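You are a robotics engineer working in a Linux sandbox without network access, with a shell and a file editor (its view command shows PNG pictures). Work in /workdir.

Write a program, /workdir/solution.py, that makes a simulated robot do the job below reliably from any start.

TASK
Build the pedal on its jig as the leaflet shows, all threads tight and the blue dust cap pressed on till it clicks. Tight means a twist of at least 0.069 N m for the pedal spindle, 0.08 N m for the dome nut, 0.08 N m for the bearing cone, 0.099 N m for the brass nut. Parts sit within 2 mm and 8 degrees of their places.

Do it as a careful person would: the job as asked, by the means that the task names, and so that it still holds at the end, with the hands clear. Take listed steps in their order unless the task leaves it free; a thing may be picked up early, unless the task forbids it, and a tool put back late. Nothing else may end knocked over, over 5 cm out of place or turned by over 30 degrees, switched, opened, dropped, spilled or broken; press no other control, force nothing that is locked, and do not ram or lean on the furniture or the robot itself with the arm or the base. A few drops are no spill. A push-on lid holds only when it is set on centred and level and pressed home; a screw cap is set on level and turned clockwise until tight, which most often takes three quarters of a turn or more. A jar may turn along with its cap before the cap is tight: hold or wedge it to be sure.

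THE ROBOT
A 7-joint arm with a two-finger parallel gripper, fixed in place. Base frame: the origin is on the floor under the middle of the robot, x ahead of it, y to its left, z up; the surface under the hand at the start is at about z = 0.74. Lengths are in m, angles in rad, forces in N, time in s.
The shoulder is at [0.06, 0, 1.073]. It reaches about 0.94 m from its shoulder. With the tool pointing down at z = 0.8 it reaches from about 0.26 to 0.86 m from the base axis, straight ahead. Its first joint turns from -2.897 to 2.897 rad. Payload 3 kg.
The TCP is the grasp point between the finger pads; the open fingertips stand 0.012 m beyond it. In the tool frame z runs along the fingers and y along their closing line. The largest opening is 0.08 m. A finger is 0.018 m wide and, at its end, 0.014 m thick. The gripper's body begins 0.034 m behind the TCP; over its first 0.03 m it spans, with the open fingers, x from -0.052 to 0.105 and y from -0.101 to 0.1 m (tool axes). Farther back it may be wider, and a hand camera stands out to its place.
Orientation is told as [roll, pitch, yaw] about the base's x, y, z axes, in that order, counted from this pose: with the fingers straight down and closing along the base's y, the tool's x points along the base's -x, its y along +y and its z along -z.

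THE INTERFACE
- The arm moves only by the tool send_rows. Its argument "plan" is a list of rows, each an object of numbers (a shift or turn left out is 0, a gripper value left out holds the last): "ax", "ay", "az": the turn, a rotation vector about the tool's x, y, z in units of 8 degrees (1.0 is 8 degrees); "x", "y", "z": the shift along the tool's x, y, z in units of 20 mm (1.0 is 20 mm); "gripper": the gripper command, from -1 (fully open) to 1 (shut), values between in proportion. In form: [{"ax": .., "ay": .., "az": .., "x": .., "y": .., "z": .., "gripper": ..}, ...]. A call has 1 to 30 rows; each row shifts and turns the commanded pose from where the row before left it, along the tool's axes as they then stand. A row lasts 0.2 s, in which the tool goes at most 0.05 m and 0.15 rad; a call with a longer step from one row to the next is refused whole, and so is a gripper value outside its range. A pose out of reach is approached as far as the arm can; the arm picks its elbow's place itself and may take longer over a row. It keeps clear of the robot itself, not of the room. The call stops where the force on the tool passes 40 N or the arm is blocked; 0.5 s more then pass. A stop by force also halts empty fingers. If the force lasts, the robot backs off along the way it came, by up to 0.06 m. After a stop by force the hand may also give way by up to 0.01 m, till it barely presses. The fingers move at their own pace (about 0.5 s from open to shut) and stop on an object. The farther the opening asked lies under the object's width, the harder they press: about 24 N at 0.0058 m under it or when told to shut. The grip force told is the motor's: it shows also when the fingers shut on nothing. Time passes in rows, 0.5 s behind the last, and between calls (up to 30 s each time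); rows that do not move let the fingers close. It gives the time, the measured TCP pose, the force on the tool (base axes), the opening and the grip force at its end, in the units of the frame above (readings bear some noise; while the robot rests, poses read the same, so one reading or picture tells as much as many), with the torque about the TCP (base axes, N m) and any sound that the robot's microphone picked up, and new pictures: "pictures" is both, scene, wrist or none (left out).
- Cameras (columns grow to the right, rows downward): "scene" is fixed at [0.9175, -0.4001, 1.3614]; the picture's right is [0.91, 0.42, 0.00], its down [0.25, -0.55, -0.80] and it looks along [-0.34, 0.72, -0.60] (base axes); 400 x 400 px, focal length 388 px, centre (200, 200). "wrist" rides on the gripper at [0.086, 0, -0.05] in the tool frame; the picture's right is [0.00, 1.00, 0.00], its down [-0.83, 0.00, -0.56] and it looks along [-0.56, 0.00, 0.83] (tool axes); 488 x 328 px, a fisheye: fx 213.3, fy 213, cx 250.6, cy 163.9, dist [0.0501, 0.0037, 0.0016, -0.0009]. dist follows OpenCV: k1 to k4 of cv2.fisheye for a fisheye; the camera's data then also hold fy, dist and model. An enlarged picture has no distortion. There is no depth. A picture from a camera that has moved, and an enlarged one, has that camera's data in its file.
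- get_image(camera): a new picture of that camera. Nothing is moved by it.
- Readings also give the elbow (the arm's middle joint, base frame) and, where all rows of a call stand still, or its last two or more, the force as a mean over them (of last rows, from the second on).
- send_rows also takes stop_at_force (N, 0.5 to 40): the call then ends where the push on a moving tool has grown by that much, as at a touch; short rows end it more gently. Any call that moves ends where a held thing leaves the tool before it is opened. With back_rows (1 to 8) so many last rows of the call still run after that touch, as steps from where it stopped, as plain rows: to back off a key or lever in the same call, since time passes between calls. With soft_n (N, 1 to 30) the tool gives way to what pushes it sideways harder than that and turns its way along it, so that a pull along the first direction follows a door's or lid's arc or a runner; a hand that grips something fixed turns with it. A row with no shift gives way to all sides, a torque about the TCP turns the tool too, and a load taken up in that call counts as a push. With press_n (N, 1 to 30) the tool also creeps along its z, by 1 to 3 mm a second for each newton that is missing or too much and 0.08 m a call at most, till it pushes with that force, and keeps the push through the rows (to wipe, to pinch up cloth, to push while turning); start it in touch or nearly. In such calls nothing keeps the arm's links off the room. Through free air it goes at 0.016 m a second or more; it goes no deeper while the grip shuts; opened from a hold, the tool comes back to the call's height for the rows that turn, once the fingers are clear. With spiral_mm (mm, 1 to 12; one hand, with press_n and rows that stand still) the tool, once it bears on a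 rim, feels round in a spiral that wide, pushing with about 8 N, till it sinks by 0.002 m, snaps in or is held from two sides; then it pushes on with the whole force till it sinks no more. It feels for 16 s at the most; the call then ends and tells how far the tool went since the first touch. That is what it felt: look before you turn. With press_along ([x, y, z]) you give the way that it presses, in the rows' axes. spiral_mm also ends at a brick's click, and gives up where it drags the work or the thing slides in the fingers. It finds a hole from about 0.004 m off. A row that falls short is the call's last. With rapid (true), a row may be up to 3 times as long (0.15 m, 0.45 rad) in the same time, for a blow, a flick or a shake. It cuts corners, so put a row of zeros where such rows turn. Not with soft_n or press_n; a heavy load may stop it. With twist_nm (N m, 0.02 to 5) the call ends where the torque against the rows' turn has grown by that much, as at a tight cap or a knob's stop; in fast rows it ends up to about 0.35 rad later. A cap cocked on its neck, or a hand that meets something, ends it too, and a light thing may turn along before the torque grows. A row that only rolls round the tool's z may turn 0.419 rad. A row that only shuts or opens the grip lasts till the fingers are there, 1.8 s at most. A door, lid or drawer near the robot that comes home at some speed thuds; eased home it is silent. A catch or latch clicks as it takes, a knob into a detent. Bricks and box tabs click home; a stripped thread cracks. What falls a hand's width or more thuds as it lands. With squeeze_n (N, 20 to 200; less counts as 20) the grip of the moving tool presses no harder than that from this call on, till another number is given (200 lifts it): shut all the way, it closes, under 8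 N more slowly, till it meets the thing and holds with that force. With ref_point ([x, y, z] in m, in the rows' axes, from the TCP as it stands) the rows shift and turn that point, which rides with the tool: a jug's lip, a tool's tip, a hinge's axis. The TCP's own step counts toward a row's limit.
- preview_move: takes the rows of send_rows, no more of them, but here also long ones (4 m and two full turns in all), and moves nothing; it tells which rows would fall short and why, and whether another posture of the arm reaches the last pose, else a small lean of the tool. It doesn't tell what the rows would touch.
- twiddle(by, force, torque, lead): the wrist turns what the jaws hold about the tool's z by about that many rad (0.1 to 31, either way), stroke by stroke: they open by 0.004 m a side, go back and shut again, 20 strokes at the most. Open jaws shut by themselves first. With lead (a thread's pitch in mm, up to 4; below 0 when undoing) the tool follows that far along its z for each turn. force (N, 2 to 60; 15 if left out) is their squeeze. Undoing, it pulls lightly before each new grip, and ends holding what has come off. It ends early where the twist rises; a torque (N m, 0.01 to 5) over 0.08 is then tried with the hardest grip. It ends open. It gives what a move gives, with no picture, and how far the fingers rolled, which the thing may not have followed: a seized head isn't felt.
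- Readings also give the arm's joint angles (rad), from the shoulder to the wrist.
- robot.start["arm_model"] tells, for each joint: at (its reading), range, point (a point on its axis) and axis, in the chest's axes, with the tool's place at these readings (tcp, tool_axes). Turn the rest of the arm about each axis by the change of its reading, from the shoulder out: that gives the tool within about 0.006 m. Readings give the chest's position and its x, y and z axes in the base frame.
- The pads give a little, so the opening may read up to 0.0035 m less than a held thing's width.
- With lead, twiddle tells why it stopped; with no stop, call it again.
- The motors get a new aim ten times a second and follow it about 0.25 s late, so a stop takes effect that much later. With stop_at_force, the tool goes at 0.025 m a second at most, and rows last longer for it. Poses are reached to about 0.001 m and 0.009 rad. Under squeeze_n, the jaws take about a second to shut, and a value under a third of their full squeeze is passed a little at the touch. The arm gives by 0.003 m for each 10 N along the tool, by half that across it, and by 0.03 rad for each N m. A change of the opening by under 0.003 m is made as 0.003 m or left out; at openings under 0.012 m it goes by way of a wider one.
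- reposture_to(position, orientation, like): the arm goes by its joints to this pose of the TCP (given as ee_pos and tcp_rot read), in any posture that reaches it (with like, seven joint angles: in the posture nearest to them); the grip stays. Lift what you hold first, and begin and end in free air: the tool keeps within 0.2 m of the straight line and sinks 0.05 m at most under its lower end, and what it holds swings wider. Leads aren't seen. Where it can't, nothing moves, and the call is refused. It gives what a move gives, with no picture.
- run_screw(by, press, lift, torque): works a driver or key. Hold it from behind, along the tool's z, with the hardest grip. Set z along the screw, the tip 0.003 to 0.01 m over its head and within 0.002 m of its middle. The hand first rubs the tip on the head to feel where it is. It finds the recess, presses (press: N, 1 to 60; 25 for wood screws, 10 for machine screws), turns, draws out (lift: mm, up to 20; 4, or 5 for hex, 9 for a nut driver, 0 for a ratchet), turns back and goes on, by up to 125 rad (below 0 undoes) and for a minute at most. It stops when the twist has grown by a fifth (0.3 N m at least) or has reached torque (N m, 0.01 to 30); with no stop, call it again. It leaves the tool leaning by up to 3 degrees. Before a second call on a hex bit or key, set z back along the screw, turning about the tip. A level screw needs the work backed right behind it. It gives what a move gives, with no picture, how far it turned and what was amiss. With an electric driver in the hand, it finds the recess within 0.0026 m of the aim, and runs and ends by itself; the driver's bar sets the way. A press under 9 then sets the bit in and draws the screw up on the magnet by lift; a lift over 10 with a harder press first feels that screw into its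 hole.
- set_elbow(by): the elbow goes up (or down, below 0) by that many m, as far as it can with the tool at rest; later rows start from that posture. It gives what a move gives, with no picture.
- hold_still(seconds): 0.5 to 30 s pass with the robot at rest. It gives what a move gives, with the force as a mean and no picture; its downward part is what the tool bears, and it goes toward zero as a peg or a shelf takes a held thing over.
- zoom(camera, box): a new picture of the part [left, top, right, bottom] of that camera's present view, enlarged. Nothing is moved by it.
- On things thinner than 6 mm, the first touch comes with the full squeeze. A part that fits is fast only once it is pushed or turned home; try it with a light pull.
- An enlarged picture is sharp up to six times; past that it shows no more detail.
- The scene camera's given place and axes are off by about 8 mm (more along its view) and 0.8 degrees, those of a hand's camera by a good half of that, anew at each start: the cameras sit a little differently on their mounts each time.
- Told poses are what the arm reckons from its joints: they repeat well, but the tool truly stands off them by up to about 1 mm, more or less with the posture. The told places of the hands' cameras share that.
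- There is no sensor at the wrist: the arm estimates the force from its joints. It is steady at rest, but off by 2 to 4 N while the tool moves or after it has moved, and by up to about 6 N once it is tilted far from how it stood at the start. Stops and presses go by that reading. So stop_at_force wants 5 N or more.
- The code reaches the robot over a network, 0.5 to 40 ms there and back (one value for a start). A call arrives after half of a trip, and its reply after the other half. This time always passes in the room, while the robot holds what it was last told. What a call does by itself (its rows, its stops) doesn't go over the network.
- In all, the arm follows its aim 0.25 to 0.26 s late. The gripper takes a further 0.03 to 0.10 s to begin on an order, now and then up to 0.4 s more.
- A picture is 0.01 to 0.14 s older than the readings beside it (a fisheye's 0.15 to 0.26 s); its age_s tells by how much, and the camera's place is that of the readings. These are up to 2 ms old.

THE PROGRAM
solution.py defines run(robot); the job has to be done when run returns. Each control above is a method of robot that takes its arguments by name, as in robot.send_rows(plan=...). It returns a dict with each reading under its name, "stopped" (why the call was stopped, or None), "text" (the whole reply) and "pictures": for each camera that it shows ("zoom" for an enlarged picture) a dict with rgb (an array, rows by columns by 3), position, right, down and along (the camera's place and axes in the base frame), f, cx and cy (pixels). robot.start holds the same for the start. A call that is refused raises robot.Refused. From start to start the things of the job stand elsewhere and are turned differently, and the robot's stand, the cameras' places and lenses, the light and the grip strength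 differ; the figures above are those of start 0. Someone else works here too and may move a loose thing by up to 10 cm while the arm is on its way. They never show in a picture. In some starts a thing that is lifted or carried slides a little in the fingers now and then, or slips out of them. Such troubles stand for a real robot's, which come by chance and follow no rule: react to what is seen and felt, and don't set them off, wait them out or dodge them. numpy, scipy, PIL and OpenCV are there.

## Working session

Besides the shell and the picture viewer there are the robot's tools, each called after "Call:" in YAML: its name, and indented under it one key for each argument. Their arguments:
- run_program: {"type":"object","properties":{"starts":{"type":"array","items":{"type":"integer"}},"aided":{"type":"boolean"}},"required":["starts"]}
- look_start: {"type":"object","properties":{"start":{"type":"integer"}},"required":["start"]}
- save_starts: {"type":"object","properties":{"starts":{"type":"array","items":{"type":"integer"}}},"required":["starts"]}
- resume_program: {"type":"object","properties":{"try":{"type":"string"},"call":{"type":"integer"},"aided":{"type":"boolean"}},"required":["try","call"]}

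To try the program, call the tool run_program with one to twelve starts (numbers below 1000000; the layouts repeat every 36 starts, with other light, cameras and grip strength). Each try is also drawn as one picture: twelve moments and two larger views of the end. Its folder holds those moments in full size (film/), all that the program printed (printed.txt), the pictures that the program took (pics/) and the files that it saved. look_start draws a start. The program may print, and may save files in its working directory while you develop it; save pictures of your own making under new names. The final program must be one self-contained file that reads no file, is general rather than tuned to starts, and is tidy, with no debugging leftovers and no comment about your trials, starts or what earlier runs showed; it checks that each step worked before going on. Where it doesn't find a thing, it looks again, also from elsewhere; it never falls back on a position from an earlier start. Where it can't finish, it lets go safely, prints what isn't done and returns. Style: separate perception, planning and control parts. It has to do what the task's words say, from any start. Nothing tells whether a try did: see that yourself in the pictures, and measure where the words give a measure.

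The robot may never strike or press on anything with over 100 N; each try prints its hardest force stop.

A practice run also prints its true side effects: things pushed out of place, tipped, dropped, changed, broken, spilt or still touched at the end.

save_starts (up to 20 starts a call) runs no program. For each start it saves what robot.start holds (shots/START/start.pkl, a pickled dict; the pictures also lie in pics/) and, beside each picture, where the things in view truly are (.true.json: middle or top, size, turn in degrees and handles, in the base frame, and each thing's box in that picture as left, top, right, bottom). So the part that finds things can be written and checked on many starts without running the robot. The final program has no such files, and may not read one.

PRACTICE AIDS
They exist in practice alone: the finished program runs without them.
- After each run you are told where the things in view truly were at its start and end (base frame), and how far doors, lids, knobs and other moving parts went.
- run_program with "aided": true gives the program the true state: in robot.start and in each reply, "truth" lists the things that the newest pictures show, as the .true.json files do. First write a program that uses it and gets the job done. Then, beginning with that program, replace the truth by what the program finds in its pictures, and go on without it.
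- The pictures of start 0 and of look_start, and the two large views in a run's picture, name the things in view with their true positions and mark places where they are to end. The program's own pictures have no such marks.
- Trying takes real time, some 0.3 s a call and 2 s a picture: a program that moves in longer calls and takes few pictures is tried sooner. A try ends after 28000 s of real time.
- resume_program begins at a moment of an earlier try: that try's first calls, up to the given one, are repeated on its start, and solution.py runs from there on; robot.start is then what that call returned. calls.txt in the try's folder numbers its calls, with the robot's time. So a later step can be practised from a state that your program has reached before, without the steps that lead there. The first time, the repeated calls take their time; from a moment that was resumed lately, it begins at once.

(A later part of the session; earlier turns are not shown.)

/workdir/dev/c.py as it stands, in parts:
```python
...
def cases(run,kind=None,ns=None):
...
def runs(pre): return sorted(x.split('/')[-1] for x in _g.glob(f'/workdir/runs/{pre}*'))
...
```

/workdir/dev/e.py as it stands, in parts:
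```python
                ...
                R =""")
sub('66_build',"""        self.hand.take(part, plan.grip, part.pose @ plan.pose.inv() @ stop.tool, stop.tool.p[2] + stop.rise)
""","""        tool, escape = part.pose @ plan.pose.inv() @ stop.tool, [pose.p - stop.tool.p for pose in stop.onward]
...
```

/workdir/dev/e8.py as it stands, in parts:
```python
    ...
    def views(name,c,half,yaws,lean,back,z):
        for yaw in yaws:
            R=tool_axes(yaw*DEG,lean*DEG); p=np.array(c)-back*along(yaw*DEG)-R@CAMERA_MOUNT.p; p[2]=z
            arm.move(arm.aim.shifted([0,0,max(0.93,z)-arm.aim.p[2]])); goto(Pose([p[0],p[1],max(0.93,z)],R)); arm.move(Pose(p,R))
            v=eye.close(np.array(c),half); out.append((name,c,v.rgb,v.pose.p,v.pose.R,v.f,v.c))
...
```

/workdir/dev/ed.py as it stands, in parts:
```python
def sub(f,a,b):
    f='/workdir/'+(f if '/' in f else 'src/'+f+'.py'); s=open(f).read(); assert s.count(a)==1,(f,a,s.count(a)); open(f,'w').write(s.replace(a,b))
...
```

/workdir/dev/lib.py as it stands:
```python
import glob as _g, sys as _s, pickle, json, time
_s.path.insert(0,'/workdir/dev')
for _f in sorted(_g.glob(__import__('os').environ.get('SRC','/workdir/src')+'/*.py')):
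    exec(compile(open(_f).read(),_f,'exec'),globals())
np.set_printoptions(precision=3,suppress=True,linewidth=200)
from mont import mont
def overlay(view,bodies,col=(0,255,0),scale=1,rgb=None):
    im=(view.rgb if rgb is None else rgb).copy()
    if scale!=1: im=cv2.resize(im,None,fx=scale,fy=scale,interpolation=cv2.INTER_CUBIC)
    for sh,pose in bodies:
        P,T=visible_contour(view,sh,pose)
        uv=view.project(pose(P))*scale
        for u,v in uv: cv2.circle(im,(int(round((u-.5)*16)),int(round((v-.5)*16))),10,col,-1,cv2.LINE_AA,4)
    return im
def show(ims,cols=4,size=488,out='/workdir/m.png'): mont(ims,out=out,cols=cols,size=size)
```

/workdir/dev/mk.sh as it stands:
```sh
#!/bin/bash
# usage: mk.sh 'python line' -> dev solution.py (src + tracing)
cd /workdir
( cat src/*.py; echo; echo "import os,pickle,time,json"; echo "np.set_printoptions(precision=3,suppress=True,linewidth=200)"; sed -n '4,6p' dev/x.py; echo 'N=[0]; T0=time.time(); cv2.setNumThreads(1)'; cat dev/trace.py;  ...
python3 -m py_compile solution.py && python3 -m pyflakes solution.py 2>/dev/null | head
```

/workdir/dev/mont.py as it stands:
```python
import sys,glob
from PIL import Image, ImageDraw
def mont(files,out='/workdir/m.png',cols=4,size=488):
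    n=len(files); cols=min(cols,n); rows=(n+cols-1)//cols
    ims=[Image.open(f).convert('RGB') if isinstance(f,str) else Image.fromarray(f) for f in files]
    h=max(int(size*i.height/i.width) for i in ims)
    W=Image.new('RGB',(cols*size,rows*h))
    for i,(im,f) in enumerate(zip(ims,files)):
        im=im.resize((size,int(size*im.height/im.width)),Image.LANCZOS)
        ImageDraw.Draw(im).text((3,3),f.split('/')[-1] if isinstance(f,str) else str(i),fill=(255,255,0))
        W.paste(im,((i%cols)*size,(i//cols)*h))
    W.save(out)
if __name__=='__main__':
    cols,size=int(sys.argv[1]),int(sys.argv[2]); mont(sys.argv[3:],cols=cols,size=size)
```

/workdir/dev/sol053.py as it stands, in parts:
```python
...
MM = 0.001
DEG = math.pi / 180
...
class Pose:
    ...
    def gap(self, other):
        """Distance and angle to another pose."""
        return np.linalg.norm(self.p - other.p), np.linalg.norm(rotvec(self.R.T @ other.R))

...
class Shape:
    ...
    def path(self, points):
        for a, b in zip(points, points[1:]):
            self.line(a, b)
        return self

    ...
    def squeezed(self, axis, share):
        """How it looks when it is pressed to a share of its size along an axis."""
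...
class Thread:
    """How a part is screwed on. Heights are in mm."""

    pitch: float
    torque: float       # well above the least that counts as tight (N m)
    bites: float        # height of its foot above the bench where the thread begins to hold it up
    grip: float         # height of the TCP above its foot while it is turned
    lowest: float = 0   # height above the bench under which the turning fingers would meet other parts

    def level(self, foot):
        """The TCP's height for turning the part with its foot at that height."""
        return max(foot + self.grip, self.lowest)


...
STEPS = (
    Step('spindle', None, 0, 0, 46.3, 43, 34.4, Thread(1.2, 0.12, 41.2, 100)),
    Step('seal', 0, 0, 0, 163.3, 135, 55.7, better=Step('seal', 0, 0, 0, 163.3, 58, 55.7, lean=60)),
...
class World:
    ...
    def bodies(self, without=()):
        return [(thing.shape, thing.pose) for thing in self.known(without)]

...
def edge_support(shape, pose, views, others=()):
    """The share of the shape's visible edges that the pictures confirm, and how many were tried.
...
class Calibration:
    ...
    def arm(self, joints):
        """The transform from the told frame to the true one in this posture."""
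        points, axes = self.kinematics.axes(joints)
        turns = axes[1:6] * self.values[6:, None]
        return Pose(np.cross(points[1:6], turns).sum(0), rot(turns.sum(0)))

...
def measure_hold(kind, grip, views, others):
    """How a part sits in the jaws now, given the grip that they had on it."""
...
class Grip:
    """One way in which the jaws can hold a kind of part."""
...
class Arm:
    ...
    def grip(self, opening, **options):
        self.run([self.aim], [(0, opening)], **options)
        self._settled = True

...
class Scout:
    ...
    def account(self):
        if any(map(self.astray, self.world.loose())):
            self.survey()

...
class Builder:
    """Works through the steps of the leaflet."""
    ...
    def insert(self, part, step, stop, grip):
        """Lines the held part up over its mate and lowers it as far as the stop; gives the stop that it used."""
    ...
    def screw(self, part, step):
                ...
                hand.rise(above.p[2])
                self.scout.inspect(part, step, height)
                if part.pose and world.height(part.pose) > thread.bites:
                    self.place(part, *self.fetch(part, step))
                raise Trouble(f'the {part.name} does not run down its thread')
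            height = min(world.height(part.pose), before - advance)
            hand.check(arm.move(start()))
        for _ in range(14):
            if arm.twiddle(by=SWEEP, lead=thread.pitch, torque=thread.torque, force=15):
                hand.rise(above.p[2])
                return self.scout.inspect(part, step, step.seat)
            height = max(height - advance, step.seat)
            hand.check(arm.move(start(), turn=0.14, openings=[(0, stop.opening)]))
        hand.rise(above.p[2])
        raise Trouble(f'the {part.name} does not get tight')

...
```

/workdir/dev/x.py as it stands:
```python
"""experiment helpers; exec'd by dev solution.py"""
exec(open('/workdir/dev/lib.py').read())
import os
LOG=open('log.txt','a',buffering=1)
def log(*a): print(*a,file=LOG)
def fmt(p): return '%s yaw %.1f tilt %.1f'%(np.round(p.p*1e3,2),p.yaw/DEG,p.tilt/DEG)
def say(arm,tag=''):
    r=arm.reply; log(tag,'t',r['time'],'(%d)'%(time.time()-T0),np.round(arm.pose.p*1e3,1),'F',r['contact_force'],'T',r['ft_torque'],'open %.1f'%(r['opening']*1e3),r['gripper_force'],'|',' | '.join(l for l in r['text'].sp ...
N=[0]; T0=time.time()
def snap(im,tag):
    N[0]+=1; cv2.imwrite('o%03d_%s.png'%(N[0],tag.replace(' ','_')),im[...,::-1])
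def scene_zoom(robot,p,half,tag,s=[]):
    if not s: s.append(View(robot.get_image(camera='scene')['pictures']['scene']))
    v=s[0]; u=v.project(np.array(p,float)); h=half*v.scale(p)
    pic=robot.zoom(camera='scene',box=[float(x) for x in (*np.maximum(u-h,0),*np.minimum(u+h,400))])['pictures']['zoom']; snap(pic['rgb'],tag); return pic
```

```bash
cd /workdir; grep -n -A16 "def squeezed" src/10_shape.py; grep -n "soft\|\.give" src/*.py; python dev/mont.py 4 400 runs/054_start374/o0{34,28,25,31}_hold* runs/054_start367/o0{13,20,23}_hold* runs/054_start343/o024_hold*; cat dev/reg.py; cat dev/ed.py
```

```text
120:    def squeezed(self, axis, share):
121-        """How it looks when it is pressed to a share of its size along an axis."""
122-        shape, scale = copy.copy(self), np.eye(3) + (share - 1) * np.outer(axis, axis)
123-        shape.edges = np.hstack([(self.edges[:, :3] - self.centre) @ scale + self.centre, self.edges[:, 3:]])
124-        shape.limbs = self.limbs * [1, 1, 1, share, 1]
125-        normals = self.planes[..., :3] @ np.linalg.inv(scale)
126-        shape.planes = np.dstack([normals, self.planes[..., 3] + (normals - self.planes[..., :3]) @ self.centre])
127-        return shape
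128-
129-    def contour(self, eye):
130-        """Points and tangents of all edges and outlines, for an eye in the shape's frame."""
131-        points, tangents = [self.edges[:, :3]], [self.edges[:, 3:]]
132-        centre, r, slope = self.limbs[:, :3], self.limbs[:, 3], self.limbs[:, 4]
133-        to_eye = eye - centre
134-        cosine = (r + slope * to_eye[:, 2]) / np.maximum(np.hypot(to_eye[:, 0], to_eye[:, 1]), 1e-9)
135-        ok = np.abs(cosine) < 0.97
136-        for side in (1, -1):
src/14_kinds.py:17:    soft: bool = False      # whether shut jaws would squash it
src/14_kinds.py:92:                [-Z, X], [(X, 31, [(0, 0, 19), (0, 0, 13), (0, 0, 7)])], squeeze=20, soft=True,
src/38_close.py:52:    tool, contact, shape = views[0].tool, grip.contact, kind.shape.squeezed(grip.hold.R[1], 1 - kind.give)
src/38_close.py:61:    firm = fitted(expected, (0.45, 0.15, 0.1, 0.5, 0.3 if kind.soft else 1.2, 0.5))
src/38_close.py:69:    return tool.inv() @ (slid if slid[0] > firm[0] + DOUBT * (2 if kind.soft else 1) else firm)[1]
src/62_hand.py:12:        """Whether the jaws are closed on a part of about that width. A soft one may hardly press back."""
src/62_hand.py:13:        pressing = self.arm.squeeze > 1 or part.kind.soft
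src/62_hand.py:79:            arm.grip(grip.width - 4 * MM if part.kind.soft else 0, squeeze_n=part.kind.squeeze)
# reg.py tag prefix [names] [kinds]: reruns recorded cases
from c import *
import sys
tag,pre=sys.argv[1:3]; names=sys.argv[3].split(',') if len(sys.argv)>3 and sys.argv[3] else None; kinds=sys.argv[4].split(',') if len(sys.argv)>4 else ('examine','line','confirm','hold')
out={}
for r in runs(pre):
    seen={}
    for c in cases(r):
        if c['kind'] not in kinds or names and c['part'].name not in names: continue
        w,part=c['w'],c['part']; k=(c['kind'],part.name); seen[k]=seen.get(k,0)+1
        if seen[k]>(99 if part.name in('block','cone') else 3 if part.name=='dome nut' else 2): continue
        t=time.process_time()
        if c['kind']=='examine': res=examine(w,part,c['views'])
        elif c['kind']=='confirm': part.pose=c['before']; res=polish(w,part,c['before'],c['views'])
        elif c['kind']=='line': res=(*find_in_line(w,part,c['step'],c['views'],c['expected']),True)
        else:
            T=c['views'][0].tool; o=w.bodies(); h=T@measure_hold(part.kind,c['hold'],c['contact'],c['views'],o); res=(edge_support(part.shape,h,c['views'],o)[0],h,True)
        out[r,c['n']]=dict(kind=c['kind'],name=part.name,s=res[0],p=res[1].p,R=res[1].R,flat=res[2],txt=jf(w,res[1]),t=time.process_time()-t,nv=len(c['views']))
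pickle.dump(out,open(f'/tmp/reg_{tag}.pkl','wb'))
def sub(f,a,b):
    f='/workdir/'+(f if '/' in f else 'src/'+f+'.py'); s=open(f).read(); assert s.count(a)==1,(f,a,s.count(a)); open(f,'w').write(s.replace(a,b))
def swap(f,start,end,new):
    f='/workdir/'+(f if '/' in f else 'src/'+f+'.py'); s=open(f).read(); assert s.count(start)==1,(f,start,s.count(start)); a=s.index(start); b=s.index(end,a+1) if end else len(s); open(f,'w').write(s[:a]+new+s[b:])
```

View /workdir/m.png

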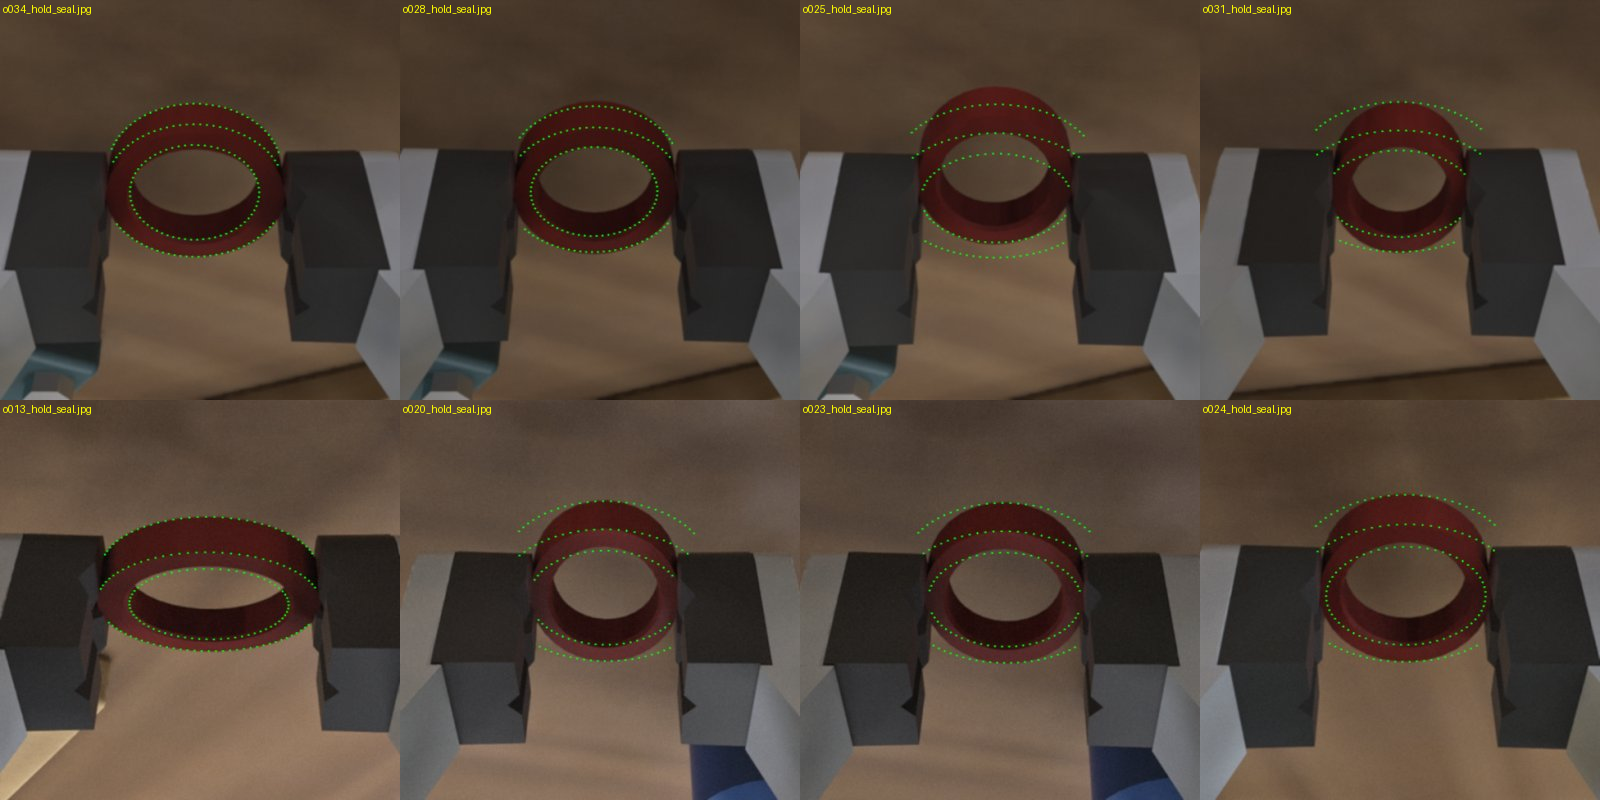

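```bash
cd /workdir; cat dev/c.py; cat > dev/h9.py <<'E'
from c import *
import sys,dataclasses
for r in runs('054')+runs('052')+runs('049'):
    for c in cases(r):
        if c['kind']!='hold' or c['part'].name!='seal' or 'width' not in c: continue
        w,part=c['w'],c['part']; v=c['views']; T=v[0].tool; o=w.bodies(); g=Grip(c['hold'],c['contact'],c['width']); line='%s #%d o%.1f'%(r[-8:],c['n'],v[0].opening*1e3)
        for extra in (None,-0.5,0,0.5):
            share=1 if extra is None else (v[0].opening+extra*MM)/c['width']
            k=dataclasses.replace(part.kind,give=1-share); h=measure_hold(k,g,v,o)
            s=edge_support(k.shape.squeezed(g.hold.R[1],share),T@h,v,o)[0]
            line+=' | s%.2f d%4.1f a%4.1f'%(s,np.linalg.norm(h(g.contact)-g.hold(g.contact))*1e3,h.gap(g.hold)[1]/DEG)
        print(line,flush=True)
E
cd dev; timeout 550 python h9.py
```

```text
import sys; sys.path.insert(0,'/workdir/dev')
from lib import *
_t=open('/workdir/dev/trace.py').read()
exec(_t[:_t.index('ST=')]); exec(_t[_t.index('def ov('):_t.index('def pk(')]); exec(_t[_t.index('def unpk'):_t.index('LAST=99')])
def cases(run,kind=None,ns=None):
    with open(f'/workdir/runs/{run}/cases.pkl','rb') as f:
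        while True:
            try: c=pickle.load(f)
            except Exception: return
            if (kind is None or c['kind']==kind) and (ns is None or c['n'] in ns):
                w=restore(World(),c['world']); d={k:unpk(v) for k,v in c.items() if k!='world'}; d['w']=w
                if 'part' in d: d['part']=w.parts[d['part']]
                if 'step' in d: d['step']=STEPS[d['step']]
                yield d
def runs(pre): return sorted(x.split('/')[-1] for x in _g.glob(f'/workdir/runs/{pre}*'))
import glob as _g
start343 #14 o27.3 | s0.78 d 0.1 a 0.0 | s0.59 d 0.2 a 0.2 | s0.68 d 0.2 a 0.1 | s0.77 d 0.2 a 0.1
start343 #18 o23.7 | s0.71 d13.6 a 6.6 | s0.74 d 0.2 a 0.2 | s0.77 d 0.2 a 0.2 | s0.73 d 0.2 a 0.1
start343 #21 o20.7 | s0.40 d 0.1 a 0.4 | s0.72 d 0.1 a 0.8 | s0.75 d 0.1 a 1.1 | s0.71 d 0.1 a 0.4
start343 #24 o21.6 | s0.34 d 0.4 a 0.4 | s0.70 d 0.4 a 0.9 | s0.74 d 0.4 a 1.4 | s0.72 d 0.5 a 0.6
start343 #27 o17.7 | s0.37 d 0.2 a 0.1 | s0.58 d 0.2 a 0.3 | s0.69 d 0.2 a 0.5 | s0.72 d 0.2 a 1.1
start343 #30 o23.7 | s0.84 d19.3 a 0.3 | s0.59 d15.9 a13.3 | s0.63 d14.2 a10.6 | s0.72 d14.5 a 7.4
start343 #33 o20.1 | s0.14 d 0.1 a 0.2 | s0.35 d11.0 a34.2 | s0.37 d16.3 a12.4 | s0.35 d14.0 a13.7
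start367 #13 o27.5 | s0.86 d 0.2 a 0.1 | s0.68 d 0.2 a 0.2 | s0.78 d 0.2 a 0.1 | s0.85 d 0.2 a 0.1
start367 #17 o24.1 | s0.86 d20.2 a 0.3 | s0.58 d12.9 a15.4 | s0.76 d15.0 a 7.3 | s0.76 d14.6 a 6.5
start367 #20 o19.3 | s0.37 d 0.1 a 0.3 | s0.65 d 0.1 a 0.2 | s0.80 d 0.1 a 0.1 | s0.81 d 0.1 a 0.2
start367 #23 o20.8 | s0.40 d 0.2 a 0.3 | s0.68 d 0.2 a 0.1 | s0.80 d 0.2 a 0.4 | s0.82 d 0.2 a 0.6
start367 #26 o19.3 | s0.37 d 0.2 a 0.4 | s0.63 d 0.3 a 0.1 | s0.76 d 0.3 a 0.1 | s0.82 d 0.2 a 0.2
start367 #29 o25.2 | s0.87 d19.2 a 0.4 | s0.76 d14.0 a 6.6 | s0.76 d13.9 a 5.8 | s0.78 d14.1 a 4.9
start367 #32 o20.8 | s0.42 d 0.2 a 0.2 | s0.64 d 0.2 a 0.2 | s0.78 d 0.2 a 0.1 | s0.82 d 0.2 a 0.3
start374 #15 o24.0 | s0.23 d10.4 a26.6 | s0.23 d10.6 a26.1 | s0.05 d 0.2 a 0.0 | s0.23 d10.5 a26.1
start374 #16 o24.0 | s0.22 d20.6 a 4.6 | s0.24 d19.5 a11.3 | s0.24 d21.1 a 5.4 | s0.34 d13.8 a 3.5
start374 #17 o24.0 | s0.24 d 0.3 a 1.0 | s0.14 d 0.3 a 0.0 | s0.14 d 0.2 a 0.1 | s0.14 d 0.2 a 0.1
start374 #22 o24.6 | s0.84 d19.1 a 0.1 | s0.72 d14.0 a 6.9 | s0.73 d13.8 a 6.0 | s0.73 d13.8 a 5.2
start374 #25 o20.7 | s0.33 d 0.4 a 0.5 | s0.73 d 3.9 a 0.7 | s0.74 d 2.2 a 0.5 | s0.76 d 1.9 a 1.9
start374 #28 o22.0 | s0.50 d17.2 a 7.1 | s0.70 d 0.1 a 0.1 | s0.73 d 0.1 a 0.2 | s0.68 d 0.1 a 0.3
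start374 #31 o18.5 | s0.36 d 0.2 a 0.4 | s0.72 d 0.1 a 0.2 | s0.75 d 0.1 a 0.3 | s0.73 d 0.1 a 0.3
start374 #34 o24.0 | s0.70 d15.1 a 9.5 | s0.69 d 0.2 a 0.5 | s0.75 d 0.2 a 0.7 | s0.72 d 0.2 a 0.5
start374 #37 o19.8 | s0.08 d 0.4 a 0.1 | s0.07 d 0.5 a 0.0 | s0.07 d 0.5 a 0.1 | s0.05 d 0.4 a 0.1
tart1038 #21 o27.4 | s0.89 d 0.2 a 0.2 | s0.66 d 0.2 a 0.0 | s0.81 d 0.2 a 0.1 | s0.88 d 0.2 a 0.0
tart1057 #25 o27.4 | s0.87 d 0.1 a 0.7 | s0.70 d 0.2 a 0.1 | s0.85 d 0.2 a 0.0 | s0.89 d 0.2 a 0.2
tart1066 #12 o27.6 | s0.85 d 0.1 a 0.1 | s0.69 d 0.3 a 0.1 | s0.82 d 0.4 a 0.0 | s0.85 d 0.2 a 0.1
tart1073 #12 o27.3 | s0.82 d 0.2 a 0.1 | s0.82 d 6.0 a22.0 | s0.75 d 0.4 a 0.2 | s0.82 d 0.3 a 0.1
tart1076 #20 o27.2 | s0.87 d 0.2 a 0.1 | s0.80 d 4.7 a 7.8 | s0.68 d 0.7 a 0.2 | s0.82 d 0.5 a 0.4
tart1076 #22 o27.2 | s0.87 d 0.1 a 0.2 | s0.80 d 4.3 a 7.3 | s0.73 d 0.4 a 0.3 | s0.84 d 0.4 a 0.4
tart1076 #24 o27.2 | s0.87 d 0.1 a 0.1 | s0.81 d 4.2 a 7.3 | s0.73 d 0.4 a 0.4 | s0.84 d 0.4 a 0.3
tart1079 #21 o27.4 | s0.81 d 0.4 a 0.2 | s0.84 d 5.4 a20.7 | s0.72 d 0.4 a 0.1 | s0.81 d 0.4 a 0.3
start327 #17 o27.2 | s0.79 d 0.4 a 0.4 | s0.74 d 0.1 a 0.1 | s0.82 d 0.1 a 0.0 | s0.83 d 0.2 a 0.4
start329 #43 o27.3 | s0.88 d 0.1 a 0.2 | s0.80 d 4.9 a13.3 | s0.76 d 0.3 a 0.1 | s0.86 d 0.2 a 0.1
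start332 #40 o27.3 | s0.83 d 0.2 a 0.1 | s0.83 d 5.6 a27.2 | s0.69 d 0.3 a 0.4 | s0.81 d 0.4 a 0.2
start334 #25 o27.6 | s0.78 d 0.2 a 0.1 | s0.84 d 4.3 a26.3 | s0.74 d 0.4 a 0.5 | s0.79 d 0.2 a 0.1
start334 #27 o27.6 | s0.80 d 0.1 a 0.2 | s0.66 d 0.3 a 0.3 | s0.77 d 0.4 a 0.3 | s0.80 d 0.2 a 0.2
start340 #21 o27.4 | s0.82 d 0.3 a 0.1 | s0.86 d 5.7 a25.9 | s0.72 d 0.1 a 0.1 | s0.83 d 0.3 a 0.3
start343 #25 o24.0 | s0.79 d 6.7 a31.5 | s0.77 d 0.5 a 0.3 | s0.78 d 0.5 a 0.2 | s0.70 d 0.5 a 0.3
start343 #27 o24.0 | s0.32 d 0.1 a 0.5 | s0.54 d 5.3 a 3.4 | s0.57 d11.2 a 2.5 | s0.33 d 0.1 a 0.4
tart1025 #17 o27.5 | s0.84 d 0.3 a 0.3 | s0.79 d 4.5 a 6.9 | s0.70 d 0.4 a 0.3 | s0.83 d 0.4 a 0.5
tart1035 #17 o27.5 | s0.83 d 0.3 a 0.1 | s0.62 d 0.3 a 0.3 | s0.77 d 0.3 a 0.2 | s0.83 d 0.4 a 0.1
tart1066 #35 o27.4 | s0.85 d 5.0 a 3.1 | s0.76 d 8.6 a 9.2 | s0.84 d 6.2 a 2.4 | s0.86 d 5.5 a 3.3
tart1066 #37 o27.4 | s0.85 d 0.1 a 0.0 | s0.67 d 0.1 a 0.1 | s0.80 d 0.1 a 0.1 | s0.86 d 0.0 a 0.0
tart1066 #38 o27.4 | s0.85 d 0.1 a 0.1 | s0.67 d 0.1 a 0.1 | s0.80 d 0.1 a 0.1 | s0.86 d 0.0 a 0.0
tart1066 #39 o27.4 | s0.84 d 0.1 a 0.0 | s0.64 d 0.1 a 0.1 | s0.78 d 0.1 a 0.1 | s0.85 d 0.0 a 0.0
tart1066 #40 o27.4 | s0.85 d 0.0 a 0.1 | s0.63 d 0.1 a 0.2 | s0.76 d 0.1 a 0.1 | s0.85 d 0.1 a 0.0
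tart1066 #41 o27.4 | s0.87 d 0.0 a 0.1 | s0.82 d 6.0 a25.3 | s0.77 d 0.2 a 0.1 | s0.85 d 0.1 a 0.1
tart1076 #22 o27.2 | s0.88 d 0.4 a 0.3 | s0.65 d 0.4 a 0.2 | s0.71 d 0.3 a 0.2 | s0.82 d 0.5 a 0.5
tart1076 #24 o27.2 | s0.90 d 0.1 a 0.2 | s0.81 d 4.4 a 7.4 | s0.72 d 0.4 a 0.4 | s0.85 d 0.4 a 0.3
tart1076 #26 o27.2 | s0.89 d 0.1 a 0.1 | s0.63 d 0.3 a 0.3 | s0.74 d 0.4 a 0.4 | s0.86 d 0.3 a 0.3
tart1076 #28 o27.2 | s0.90 d 0.1 a 0.1 | s0.81 d 4.2 a 7.3 | s0.75 d 0.3 a 0.4 | s0.86 d 0.3 a 0.3
tart1076 #30 o27.2 | s0.89 d 0.0 a 0.1 | s0.67 d 0.2 a 0.5 | s0.77 d 0.3 a 0.5 | s0.88 d 0.2 a 0.4
start288 #16 o27.7 | s0.80 d 0.2 a 0.1 | s0.66 d 0.3 a 0.2 | s0.78 d 0.4 a 0.2 | s0.80 d 0.2 a 0.1
start290 #35 o27.7 | s0.83 d 0.2 a 0.2 | s0.69 d 0.2 a 0.2 | s0.82 d 0.4 a 0.2 | s0.83 d 0.2 a 0.2
start292 #30 o27.6 | s0.83 d 0.1 a 0.1 | s0.70 d 0.3 a 0.2 | s0.83 d 0.4 a 0.2 | s0.84 d 0.1 a 0.1
start292 #32 o27.3 | s0.78 d 1.5 a 0.1 | s0.80 d 5.0 a11.3 | s0.72 d 1.6 a 0.1 | s0.79 d 1.5 a 0.1
start295 #30 o27.7 | s0.81 d 0.2 a 0.4 | s0.69 d 0.3 a 0.1 | s0.80 d 0.4 a 0.1 | s0.81 d 0.2 a 0.4
start308 #22 o27.6 | s0.84 d 0.6 a 0.2 | s0.70 d 0.2 a 0.2 | s0.77 d 0.3 a 0.5 | s0.84 d 0.6 a 0.1
start312 #30 o27.6 | s0.83 d 0.3 a 0.1 | s0.81 d 4.5 a26.0 | s0.75 d 0.5 a 0.3 | s0.83 d 0.4 a 0.0
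start313 #14 o27.5 | s0.86 d 0.1 a 1.1 | s0.61 d 0.1 a 0.3 | s0.75 d 0.1 a 0.4 | s0.83 d 0.2 a 0.7
_start34 #28 o27.3 | s0.83 d 0.2 a 0.5 | s0.62 d 0.1 a 0.3 | s0.77 d 0.4 a 0.2 | s0.84 d 0.4 a 0.3
_start34 #30 o27.3 | s0.83 d 0.1 a 0.6 | s0.63 d 0.2 a 0.1 | s0.78 d 0.3 a 0.2 | s0.85 d 0.3 a 0.4
```

```bash
cd /workdir; cat > /tmp/e1.py <<'E'
import sys; sys.path.insert(0,'/workdir/dev')
from ed import *
sub('38_close','''    tool, contact, shape = views[0].tool, grip.contact, kind.shape.squeezed(grip.hold.R[1], 1 - kind.give)
''','''    tool, contact, share = views[0].tool, grip.contact, views[0].opening / grip.width
    shape = kind.shape.squeezed(grip.hold.R[1], share if kind.soft and share < 0.9 else 1 - kind.give)
''')
sub('62_hand','''        """Whether the jaws are closed on a part of about that width. A soft one may hardly press back."""
        pressing = self.arm.squeeze > 1 or part.kind.soft
        return pressing and max(width - 5.5 * MM, MM) < self.arm.opening < width + 2.2 * MM
''','''        """Whether the jaws are closed on a part of about that width. A soft one may give, and hardly press back."""
        force, narrowest = (0.5, width / 2) if part.kind.soft else (1, max(width - 5.5 * MM, MM))
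        return self.arm.squeeze > force and narrowest < self.arm.opening < width + 2.2 * MM
''')
sub('62_hand','grip.width - 4 * MM if part.kind.soft','grip.width - 8 * MM if part.kind.soft')
sub('16_steps','''would meet other parts
''','''would meet other parts
    squeeze: float = 15     # of the jaws while it is tightened (N); a round part needs more than a hexagon
''')
sub('16_steps','Thread(1.2, 0.12, 41.2, 100)','Thread(1.2, 0.12, 41.2, 100, squeeze=60)')
sub('66_build','torque=thread.torque, force=15)','torque=thread.torque, force=thread.squeeze)')
E
python /tmp/e1.py
grep -v -E "s (send_rows|hold_still|zoom|get_image|twiddle|reposture_to)$" runs/053_start36[469]/calls.txt | head; for f in runs/0{38,39,41,44,49}_start*/log.txt; do grep -q "passed its limit" $f && { echo "## $f"; grep -E "== STEP|passed its limit" $f | grep -B1 "passed its" | grep STEP; grep -B2 -A3 "passed its limit" $f | cut -c1-140; }; done | head -120
```

```text
## runs/038_start195/log.txt
 180 134 == STEP 0 spindle real 292 cpu 34
 319 195   * twiddle z134.9 F [0.8, 2.1, -0.7] o19.0 fingers rolled: 1.92 | strokes: 2
 329 197   * twiddle z134.6 F [0.4, 0.1, -1.5] o19.0 fingers rolled: 1.92 | strokes: 2
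 333 199   * twiddle z135.2 F [1.1, 1.0, -1.6] o10.6 stopped: the force on the tool passed its limit at 40 N (the readings are from after th
 341 201   * twiddle z134.5 F [-0.6, -0.8, -1.1] o18.5 fingers rolled: 1.92 | strokes: 2
 358 203   * twiddle z134.6 F [2.1, 0.2, -0.4] o18.6 fingers rolled: 0.733 | strokes: 2 | stopped: the twist at the wrist rose to the torque
 369 210  line #21 spindle s0.85 (0.0 0.0 34.0 y0.0 t0.0) exp 34.4 0.4s
## runs/038_start196/log.txt
 156 128  align 5 [ 0.3  0.5 -1. ] 0.2deg
 158 129  release (80.3 -179.8 0.9 y-158.9 t0.2)
 159 130   * send_rows z13.4 F [0.1, -0.8, 1.9] o21.2 stopped in row 1: the force on the tool passed its limit at 40 N (the readings are fro
 163 134  look #10 dome nut s0.81 flat (80.3 -179.8 0.0 y-159.1 t0.2) moved 0.0 0.2s
 163 134 awkward []
 163 134 == STEP 0 spindle real 306 cpu 41
## runs/039_start229/log.txt
 222 141 == STEP 0 spindle real 454 cpu 72
 304 182 == STEP 0 spindle real 525 cpu 77
 279 172  line #18 spindle s0.82 (-0.1 -0.0 41.1 y0.0 t0.1) exp 40.8 0.6s
 288 176  align 2 [ 0.3 -0.2 -1.4] 0.2deg
 303 181   * send_rows z141.9 F [-2.6, -2.1, 2.8] o10.6 stopped in row 1: the force on the tool passed its limit at 40 N (the readings are f
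 303 181 TROUBLE stopped in row 1: the force on the tool passed its limit at 40 N (the readings are from after the stop); the commanded pose
 304 182 == STEP 0 spindle real 525 cpu 77
 311 187  align 2 [-0.   0.1 -0. ] 0.2deg
 339 196   * send_rows z137.9 F [-0.6, 0.3, -0.4] o10.6 stopped in row 1: the force on the tool passed its limit at 40 N (the readings are f
 339 196 TROUBLE stopped in row 1: the force on the tool passed its limit at 40 N (the readings are from after the stop); the commanded pose
 340 197 == STEP 0 spindle real 558 cpu 77
 344 200  align 2 [ 0.1 -0.1  0.3] 0.2deg
 380 212  line #19 spindle s0.71 (-0.1 -0.1 34.1 y-0.0 t0.1) exp 37.5 0.3s
## runs/041_start23/log.txt
 116  81 == STEP 0 spindle real 293 cpu 57
 249 139  line #13 spindle s0.76 (-0.1 -0.3 35.2 y-0.0 t0.3) exp 35.6 0.3s
 257 141   * twiddle z134.6 F [0.3, 2.5, 1.2] o18.9 fingers rolled: 1.92 | strokes: 2
 261 143   * twiddle z135.0 F [0.5, 1.3, 0.8] o10.8 stopped: the force on the tool passed its limit at 40 N (the readings are from after the
 270 145   * twiddle z133.7 F [-0.2, 1.5, -0.3] o19.1 fingers rolled: 1.92 | strokes: 2
 280 147   * twiddle z132.9 F [-0.4, -1.3, -0.1] o18.9 fingers rolled: 1.92 | strokes: 2
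 291 149   * twiddle z134.7 F [-0.2, 1.2, 1.1] o18.6 fingers rolled: 1.92 | strokes: 2
## runs/044_start264/log.txt
 327 218 == STEP 0 spindle real 767 cpu 109
 470 280   * twiddle z134.5 F [0.3, 1.2, 0.2] o19.0 fingers rolled: 1.92 | strokes: 2
 481 282   * twiddle z134.7 F [0.2, -0.1, -0.8] o18.7 fingers rolled: 1.92 | strokes: 2
 485 284   * twiddle z135.0 F [-1.7, -2.1, 0.8] o10.8 stopped: the force on the tool passed its limit at 40 N (the readings are from after t
 493 286   * twiddle z133.6 F [-0.2, -0.8, 0.7] o19.0 fingers rolled: 1.92 | strokes: 2
 512 288   * twiddle z135.2 F [-1.4, -0.5, -1.8] o18.7 fingers rolled: 1.92 | strokes: 3
 527 290   * twiddle z135.3 F [-0.5, 0.0, 0.2] o18.7 fingers rolled: 0.401 | strokes: 2 | stopped: the twist at the wrist rose to the torque
## runs/049_start295/log.txt
 339 186 == STEP 0 spindle real 861 cpu 110
 398 222  line #24 spindle s0.81 (0.0 -0.0 41.3 y-0.0 t0.0) exp 40.8 0.4s
 407 228  align 5 [-0.6  0.3  0.5] 0.3deg
 421 233   * send_rows z140.1 F [0.0, -1.7, -1.7] o10.5 stopped in row 1: the force on the tool passed its limit at 40 N (the readings are f
 421 233 TROUBLE stopped in row 1: the force on the tool passed its limit at 40 N (the readings are from after the stop); the commanded pose
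 422 234 == STEP 0 spindle real 1011 cpu 114
 428 240  align 5 [ 0.1 -0.8  0.3] 0.3deg
 463 252  line #25 spindle s0.73 (-0.2 -0.2 36.9 y0.0 t0.2) exp 37.7 0.2s
## runs/049_start312/log.txt
 291 195 == STEP 0 spindle real 811 cpu 85
 344 227  line #25 spindle s0.80 (-0.0 -0.0 40.9 y0.0 t0.0) exp 40.8 0.5s
 356 234  align 5 [-0.6  0.8 -1.2] 0.2deg
 378 241   * send_rows z139.4 F [-2.5, -0.2, -0.9] o10.7 stopped in row 1: the force on the tool passed its limit at 40 N (the readings are 
 378 241 TROUBLE stopped in row 1: the force on the tool passed its limit at 40 N (the readings are from after the stop); the commanded pose
 379 242 == STEP 0 spindle real 974 cpu 88
 382 245  align 2 [-0.1 -0.2  0.3] 0.2deg
 419 257  line #26 spindle s0.67 (-0.2 -0.2 35.3 y-0.0 t0.2) exp 37.3 0.2s
```

```bash
cd /workdir; cat > dev/t41.txt <<'E'
LAST=3; DROPS={400:{1:3},401:{1:6},403:{1:9},405:{1:1},367:{1:12}}
if not os.getcwd().endswith('374'): Builder.prepare=lambda s:s.scout.account()
E
dev/mk.sh "$(cat dev/t41.txt)"
```

```text
(no output)
```

Call:
run_program:
  starts: [374,400,401,403,405,367]
  aided: true

```text
start 374: the program ran to its end; ended at 515 s after 280 calls; force stops 1, the hardest at 40 N; side effects: none; picture: runs/055_start374/film.png
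truly, at the start (base frame, m): red seal ring middle [0.378, 0.442, 0.766], turned -75.0 degrees; ball cage middle [0.394, 0.384, 0.764], turned -75.0 degrees; ball cage middle [0.409, 0.326, 0.764], turned -75.0 degrees; rod plate middle [0.516, 0.544, 0.783], turned -139.0 degrees; pedal barrel middle [0.574, 0.39, 0.785], turned -75.0 degrees; rubber block middle [0.692, 0.375, 0.775], turned -21.0 degrees; amber reflector middle [0.729, 0.197, 0.779], turned -45.0 degrees; rubber block middle [0.726, -0.061, 0.775], turned -59.0 degrees; amber reflector middle [0.77, 0.156, 0.779], turned -45.0 degrees; cup plate middle [0.444, 0.397, 0.767], turned -75.0 degrees; cone washer middle [0.728, 0.113, 0.763], turned -45.0 degrees; pedal spindle middle [0.552, 0.472, 0.816], turned -75.0 degrees; dome nut middle [0.918, 0.182, 0.746], turned -104.0 degrees; bearing cone middle [0.687, 0.154, 0.766], turned -45.0 degrees; brass nut middle [0.769, 0.072, 0.763], turned -45.0 degrees; blue dust cap middle [0.605, 0.245, 0.754], turned -3.0 degrees
truly, at the end (base frame, m): red seal ring middle [0.647, 0.279, 0.798], turned -75.0 degrees; ball cage middle [0.647, 0.279, 0.803], turned -6.0 degrees; ball cage middle [0.409, 0.326, 0.764], turned -75.0 degrees; rod plate middle [0.516, 0.544, 0.783], turned -139.0 degrees; pedal barrel middle [0.574, 0.39, 0.785], turned -75.0 degrees; rubber block middle [0.492, 0.237, 0.775], turned -91.0 degrees; amber reflector middle [0.729, 0.197, 0.779], turned -45.0 degrees; rubber block middle [0.726, -0.061, 0.775], turned -59.0 degrees; amber reflector middle [0.77, 0.156, 0.779], turned -45.0 degrees; cup plate middle [0.444, 0.397, 0.767], turned -75.0 degrees; cone washer middle [0.728, 0.113, 0.763], turned -45.0 degrees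; pedal spindle middle [0.647, 0.279, 0.838], turned 25.0 degrees; dome nut middle [0.547, 0.125, 0.746], turned 165.0 degrees; dome nut middle [0.591, 0.166, 0.746], turned -133.0 degrees; bearing cone middle [0.687, 0.154, 0.766], turned -45.0 degrees; brass nut middle [0.769, 0.072, 0.763], turned -45.0 degrees

start 400: the program ran to its end; ended at 503 s after 277 calls; force stops 1, the hardest at 40 N; side effects: none; picture: runs/055_start400/film.png
truly, at the start (base frame, m): red seal ring middle [0.324, 0.487, 0.766], turned -54.0 degrees; ball cage middle [0.359, 0.438, 0.764], turned -54.0 degrees; ball cage middle [0.394, 0.39, 0.764], turned -54.0 degrees; rod plate middle [0.581, 0.458, 0.792], turned 132.0 degrees; pedal barrel middle [0.525, 0.509, 0.785], turned -54.0 degrees; rubber block middle [0.493, 0.249, 0.775], turned -96.0 degrees; amber reflector middle [0.693, 0.28, 0.779], turned -45.0 degrees; rubber block middle [0.573, 0.317, 0.775], turned -158.0 degrees; amber reflector middle [0.734, 0.239, 0.779], turned -45.0 degrees; cup plate middle [0.401, 0.469, 0.767], turned -54.0 degrees; cone washer middle [0.691, 0.196, 0.763], turned -45.0 degrees; pedal spindle middle [0.476, 0.578, 0.816], turned -54.0 degrees; dome nut middle [0.699, 0.427, 0.746], turned -173.0 degrees; dome nut middle [0.634, 0.393, 0.756], turned -42.0 degrees; bearing cone middle [0.65, 0.237, 0.766], turned -45.0 degrees; brass nut middle [0.732, 0.155, 0.763], turned -45.0 degrees
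truly, at the end (base frame, m): red seal ring middle [0.611, 0.385, 0.798], turned 111.0 degrees; ball cage middle [0.612, 0.385, 0.803], turned 6.0 degrees; ball cage middle [0.394, 0.39, 0.764], turned -54.0 degrees; rod plate middle [0.581, 0.458, 0.792], turned 132.0 degrees; pedal barrel middle [0.525, 0.509, 0.785], turned -54.0 degrees; rubber block middle [0.493, 0.249, 0.775], turned -96.0 degrees; amber reflector middle [0.693, 0.28, 0.779], turned -45.0 degrees; rubber block middle [0.573, 0.317, 0.775], turned -158.0 degrees; amber reflector middle [0.734, 0.239, 0.779], turned -45.0 degrees; cup plate middle [0.401, 0.469, 0.767], turned -54.0 degrees; cone washer middle [0.691, 0.196, 0.763], turned -45.0 degrees; pedal spindle middle [0.612, 0.385, 0.838], turned 31.0 degrees; dome nut middle [0.699, 0.427, 0.746], turned -173.0 degrees; dome nut middle [0.634, 0.393, 0.756], turned -42.0 degrees; bearing cone middle [0.65, 0.237, 0.766], turned -45.0 degrees; brass nut middle [0.732, 0.155, 0.763], turned -45.0 degrees

start 401: the program ran to its end; ended at 617 s after 359 calls; force stops 0; side effects: none; picture: runs/055_start401/film.png
truly, at the start (base frame, m): red seal ring middle [0.331, 0.496, 0.766], turned -48.0 degrees; ball cage middle [0.371, 0.451, 0.764], turned -48.0 degrees; ball cage middle [0.411, 0.407, 0.764], turned -48.0 degrees; rod plate middle [0.717, 0.524, 0.75], turned 116.0 degrees; pedal barrel middle [0.529, 0.539, 0.785], turned -48.0 degrees; rubber block middle [0.557, 0.358, 0.775], turned 3.0 degrees; amber reflector middle [0.737, 0.318, 0.779], turned -49.0 degrees; rubber block middle [0.626, 0.167, 0.753], turned 151.0 degrees; amber reflector middle [0.775, 0.274, 0.779], turned -49.0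 degrees; cup plate middle [0.41, 0.486, 0.767], turned -48.0 degrees; pedal spindle middle [0.473, 0.602, 0.816], turned -48.0 degrees; bearing cone middle [0.692, 0.278, 0.766], turned -49.0 degrees; blue dust cap middle [0.614, 0.291, 0.755], turned -130.0 degrees
truly, at the end (base frame, m): red seal ring middle [0.647, 0.421, 0.798], turned 137.0 degrees; ball cage middle [0.647, 0.421, 0.803], turned 34.0 degrees; ball cage middle [0.411, 0.407, 0.764], turned -48.0 degrees; rod plate middle [0.717, 0.524, 0.75], turned 116.0 degrees; pedal barrel middle [0.529, 0.539, 0.785], turned -48.0 degrees; rubber block middle [0.557, 0.358, 0.775], turned 3.0 degrees; amber reflector middle [0.737, 0.318, 0.779], turned -49.0 degrees; rubber block middle [0.626, 0.167, 0.753], turned 151.0 degrees; amber reflector middle [0.775, 0.274, 0.779], turned -49.0 degrees; cup plate middle [0.41, 0.486, 0.767], turned -48.0 degrees; cone washer middle [0.73, 0.234, 0.763], turned -49.0 degrees; pedal spindle middle [0.647, 0.421, 0.838], turned 21.0 degrees; dome nut middle [0.815, 0.146, 0.746], turned -163.0 degrees; dome nut middle [0.765, 0.47, 0.746], turned -164.0 degrees; bearing cone middle [0.692, 0.278, 0.766], turned -49.0 degrees; brass nut middle [0.768, 0.191, 0.763], turned -49.0 degrees

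start 403: the program ran to its end; ended at 436 s after 244 calls; force stops 1, the hardest at 40 N; side effects: none; picture: runs/055_start403/film.png
truly, at the start (base frame, m): red seal ring middle [0.809, 0.336, 0.766], turned 180.0 degrees; ball cage middle [0.749, 0.336, 0.764], turned 180.0 degrees; ball cage middle [0.689, 0.337, 0.764], turned 180.0 degrees; rod plate middle [0.87, 0.178, 0.784], turned -55.0 degrees; pedal barrel middle [0.709, 0.161, 0.785], turned 180.0 degrees; rubber block middle [0.493, 0.371, 0.775], turned -127.0 degrees; amber reflector middle [0.416, 0.245, 0.779], turned -179.0 degrees; rubber block middle [0.382, -0.015, 0.775], turned -64.0 degrees; amber reflector middle [0.358, 0.244, 0.779], turned -179.0 degrees; cup plate middle [0.749, 0.284, 0.767], turned 180.0 degrees; cone washer middle [0.357, 0.304, 0.763], turned -179.0 degrees; pedal spindle middle [0.794, 0.16, 0.816], turned 180.0 degrees; dome nut middle [0.276, 0.224, 0.756], turned -61.0 degrees; bearing cone middle [0.415, 0.305, 0.766], turned -179.0 degrees; brass nut middle [0.299, 0.303, 0.763], turned -179.0 degrees; blue dust cap middle [0.554, 0.399, 0.754], turned -106.0 degrees
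truly, at the end (base frame, m): red seal ring middle [0.54, 0.245, 0.798], turned -131.0 degrees; ball cage middle [0.54, 0.245, 0.803], turned -158.0 degrees; ball cage middle [0.689, 0.337, 0.764], turned 180.0 degrees; rod plate middle [0.87, 0.178, 0.784], turned -55.0 degrees; pedal barrel middle [0.709, 0.161, 0.785], turned 180.0 degrees; rubber block middle [0.493, 0.371, 0.775], turned -127.0 degrees; amber reflector middle [0.416, 0.245, 0.779], turned -179.0 degrees; rubber block middle [0.382, -0.015, 0.775], turned -64.0 degrees; amber reflector middle [0.358, 0.244, 0.779], turned -179.0 degrees; cup plate middle [0.749, 0.284, 0.767], turned 180.0 degrees; cone washer middle [0.357, 0.304, 0.763], turned -179.0 degrees; pedal spindle middle [0.54, 0.245, 0.838], turned -170.0 degrees; dome nut middle [0.518, 0.25, 0.756], turned -70.0 degrees; dome nut middle [0.276, 0.224, 0.756], turned -61.0 degrees; bearing cone middle [0.415, 0.305, 0.766], turned -179.0 degrees; brass nut middle [0.299, 0.303, 0.763], turned -179.0 degrees

start 405: the program ran to its end; ended at 514 s after 323 calls; force stops 0; side effects: none; picture: runs/055_start405/film.png
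truly, at the start (base frame, m): red seal ring middle [0.286, 0.471, 0.766], turned -54.0 degrees; ball cage middle [0.321, 0.423, 0.764], turned -54.0 degrees; ball cage middle [0.357, 0.374, 0.764], turned -54.0 degrees; rod plate middle [0.411, 0.489, 0.8], turned -54.0 degrees; pedal barrel middle [0.487, 0.495, 0.785], turned -54.0 degrees; rubber block middle [0.476, 0.266, 0.775], turned -22.0 degrees; amber reflector middle [0.655, 0.248, 0.779], turned -47.0 degrees; rubber block middle [0.507, 0.14, 0.753], turned -49.0 degrees; amber reflector middle [0.694, 0.206, 0.779], turned -47.0 degrees; cup plate middle [0.363, 0.453, 0.767], turned -54.0 degrees; pedal spindle middle [0.436, 0.563, 0.816], turned -54.0 degrees; dome nut middle [0.462, 0.337, 0.746], turned 36.0 degrees; bearing cone middle [0.611, 0.206, 0.766], turned -47.0 degrees; blue dust cap middle [0.683, 0.026, 0.754], turned -147.0 degrees
truly, at the end (base frame, m): red seal ring middle [0.576, 0.35, 0.798], turned -93.0 degrees; ball cage middle [0.576, 0.35, 0.803], turned -9.0 degrees; ball cage middle [0.357, 0.374, 0.764], turned -54.0 degrees; rod plate middle [0.411, 0.489, 0.8], turned -54.0 degrees; pedal barrel middle [0.487, 0.495, 0.785], turned -54.0 degrees; rubber block middle [0.476, 0.266, 0.775], turned -22.0 degrees; amber reflector middle [0.655, 0.248, 0.779], turned -47.0 degrees; rubber block middle [0.507, 0.14, 0.753], turned -49.0 degrees; amber reflector middle [0.694, 0.206, 0.779], turned -47.0 degrees; cup plate middle [0.363, 0.453, 0.767], turned -54.0 degrees; cone washer middle [0.651, 0.164, 0.763], turned -47.0 degrees; pedal spindle middle [0.576, 0.35, 0.838], turned 31.0 degrees; dome nut middle [0.462, 0.337, 0.746], turned 36.0 degrees; dome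 nut middle [0.589, 0.418, 0.746], turned -115.0 degrees; bearing cone middle [0.611, 0.206, 0.766], turned -47.0 degrees; brass nut middle [0.691, 0.122, 0.763], turned -47.0 degrees

start 367: the program ran to its end; ended at 466 s after 256 calls; force stops 0; side effects: none; picture: runs/055_start367/film.png
truly, at the start (base frame, m): red seal ring middle [0.809, 0.336, 0.766], turned 180.0 degrees; ball cage middle [0.749, 0.336, 0.764], turned 180.0 degrees; ball cage middle [0.689, 0.337, 0.764], turned 180.0 degrees; rod plate middle [0.87, 0.178, 0.784], turned -55.0 degrees; pedal barrel middle [0.709, 0.161, 0.785], turned 180.0 degrees; rubber block middle [0.493, 0.371, 0.775], turned -127.0 degrees; amber reflector middle [0.416, 0.245, 0.779], turned -179.0 degrees; rubber block middle [0.382, -0.015, 0.775], turned -64.0 degrees; amber reflector middle [0.358, 0.244, 0.779], turned -179.0 degrees; cup plate middle [0.749, 0.284, 0.767], turned 180.0 degrees; cone washer middle [0.357, 0.304, 0.763], turned -179.0 degrees; pedal spindle middle [0.794, 0.16, 0.816], turned 180.0 degrees; dome nut middle [0.518, 0.25, 0.756], turned -70.0 degrees; dome nut middle [0.276, 0.224, 0.756], turned -61.0 degrees; bearing cone middle [0.415, 0.305, 0.766], turned -179.0 degrees; brass nut middle [0.299, 0.303, 0.763], turned -179.0 degrees
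truly, at the end (base frame, m): red seal ring middle [0.54, 0.245, 0.798], turned -99.0 degrees; ball cage middle [0.54, 0.245, 0.803], turned 166.0 degrees; ball cage middle [0.689, 0.337, 0.764], turned 180.0 degrees; rod plate middle [0.87, 0.178, 0.784], turned -55.0 degrees; pedal barrel middle [0.709, 0.161, 0.785], turned 180.0 degrees; rubber block middle [0.493, 0.371, 0.775], turned -127.0 degrees; amber reflector middle [0.416, 0.245, 0.779], turned -179.0 degrees; amber reflector middle [0.358, 0.244, 0.779], turned -179.0 degrees; cup plate middle [0.749, 0.284, 0.767], turned -180.0 degrees; cone washer middle [0.357, 0.304, 0.763], turned -179.0 degrees; pedal spindle middle [0.54, 0.245, 0.838], turned 175.0 degrees; dome nut middle [0.518, 0.25, 0.756], turned -70.0 degrees; dome nut middle [0.276, 0.224, 0.756], turned -61.0 degrees; bearing cone middle [0.415, 0.305, 0.766], turned -179.0 degrees; brass nut middle [0.299, 0.303, 0.763], turned -179.0 degrees; blue dust cap middle [0.554, 0.399, 0.754], turned -106.0 degrees
```

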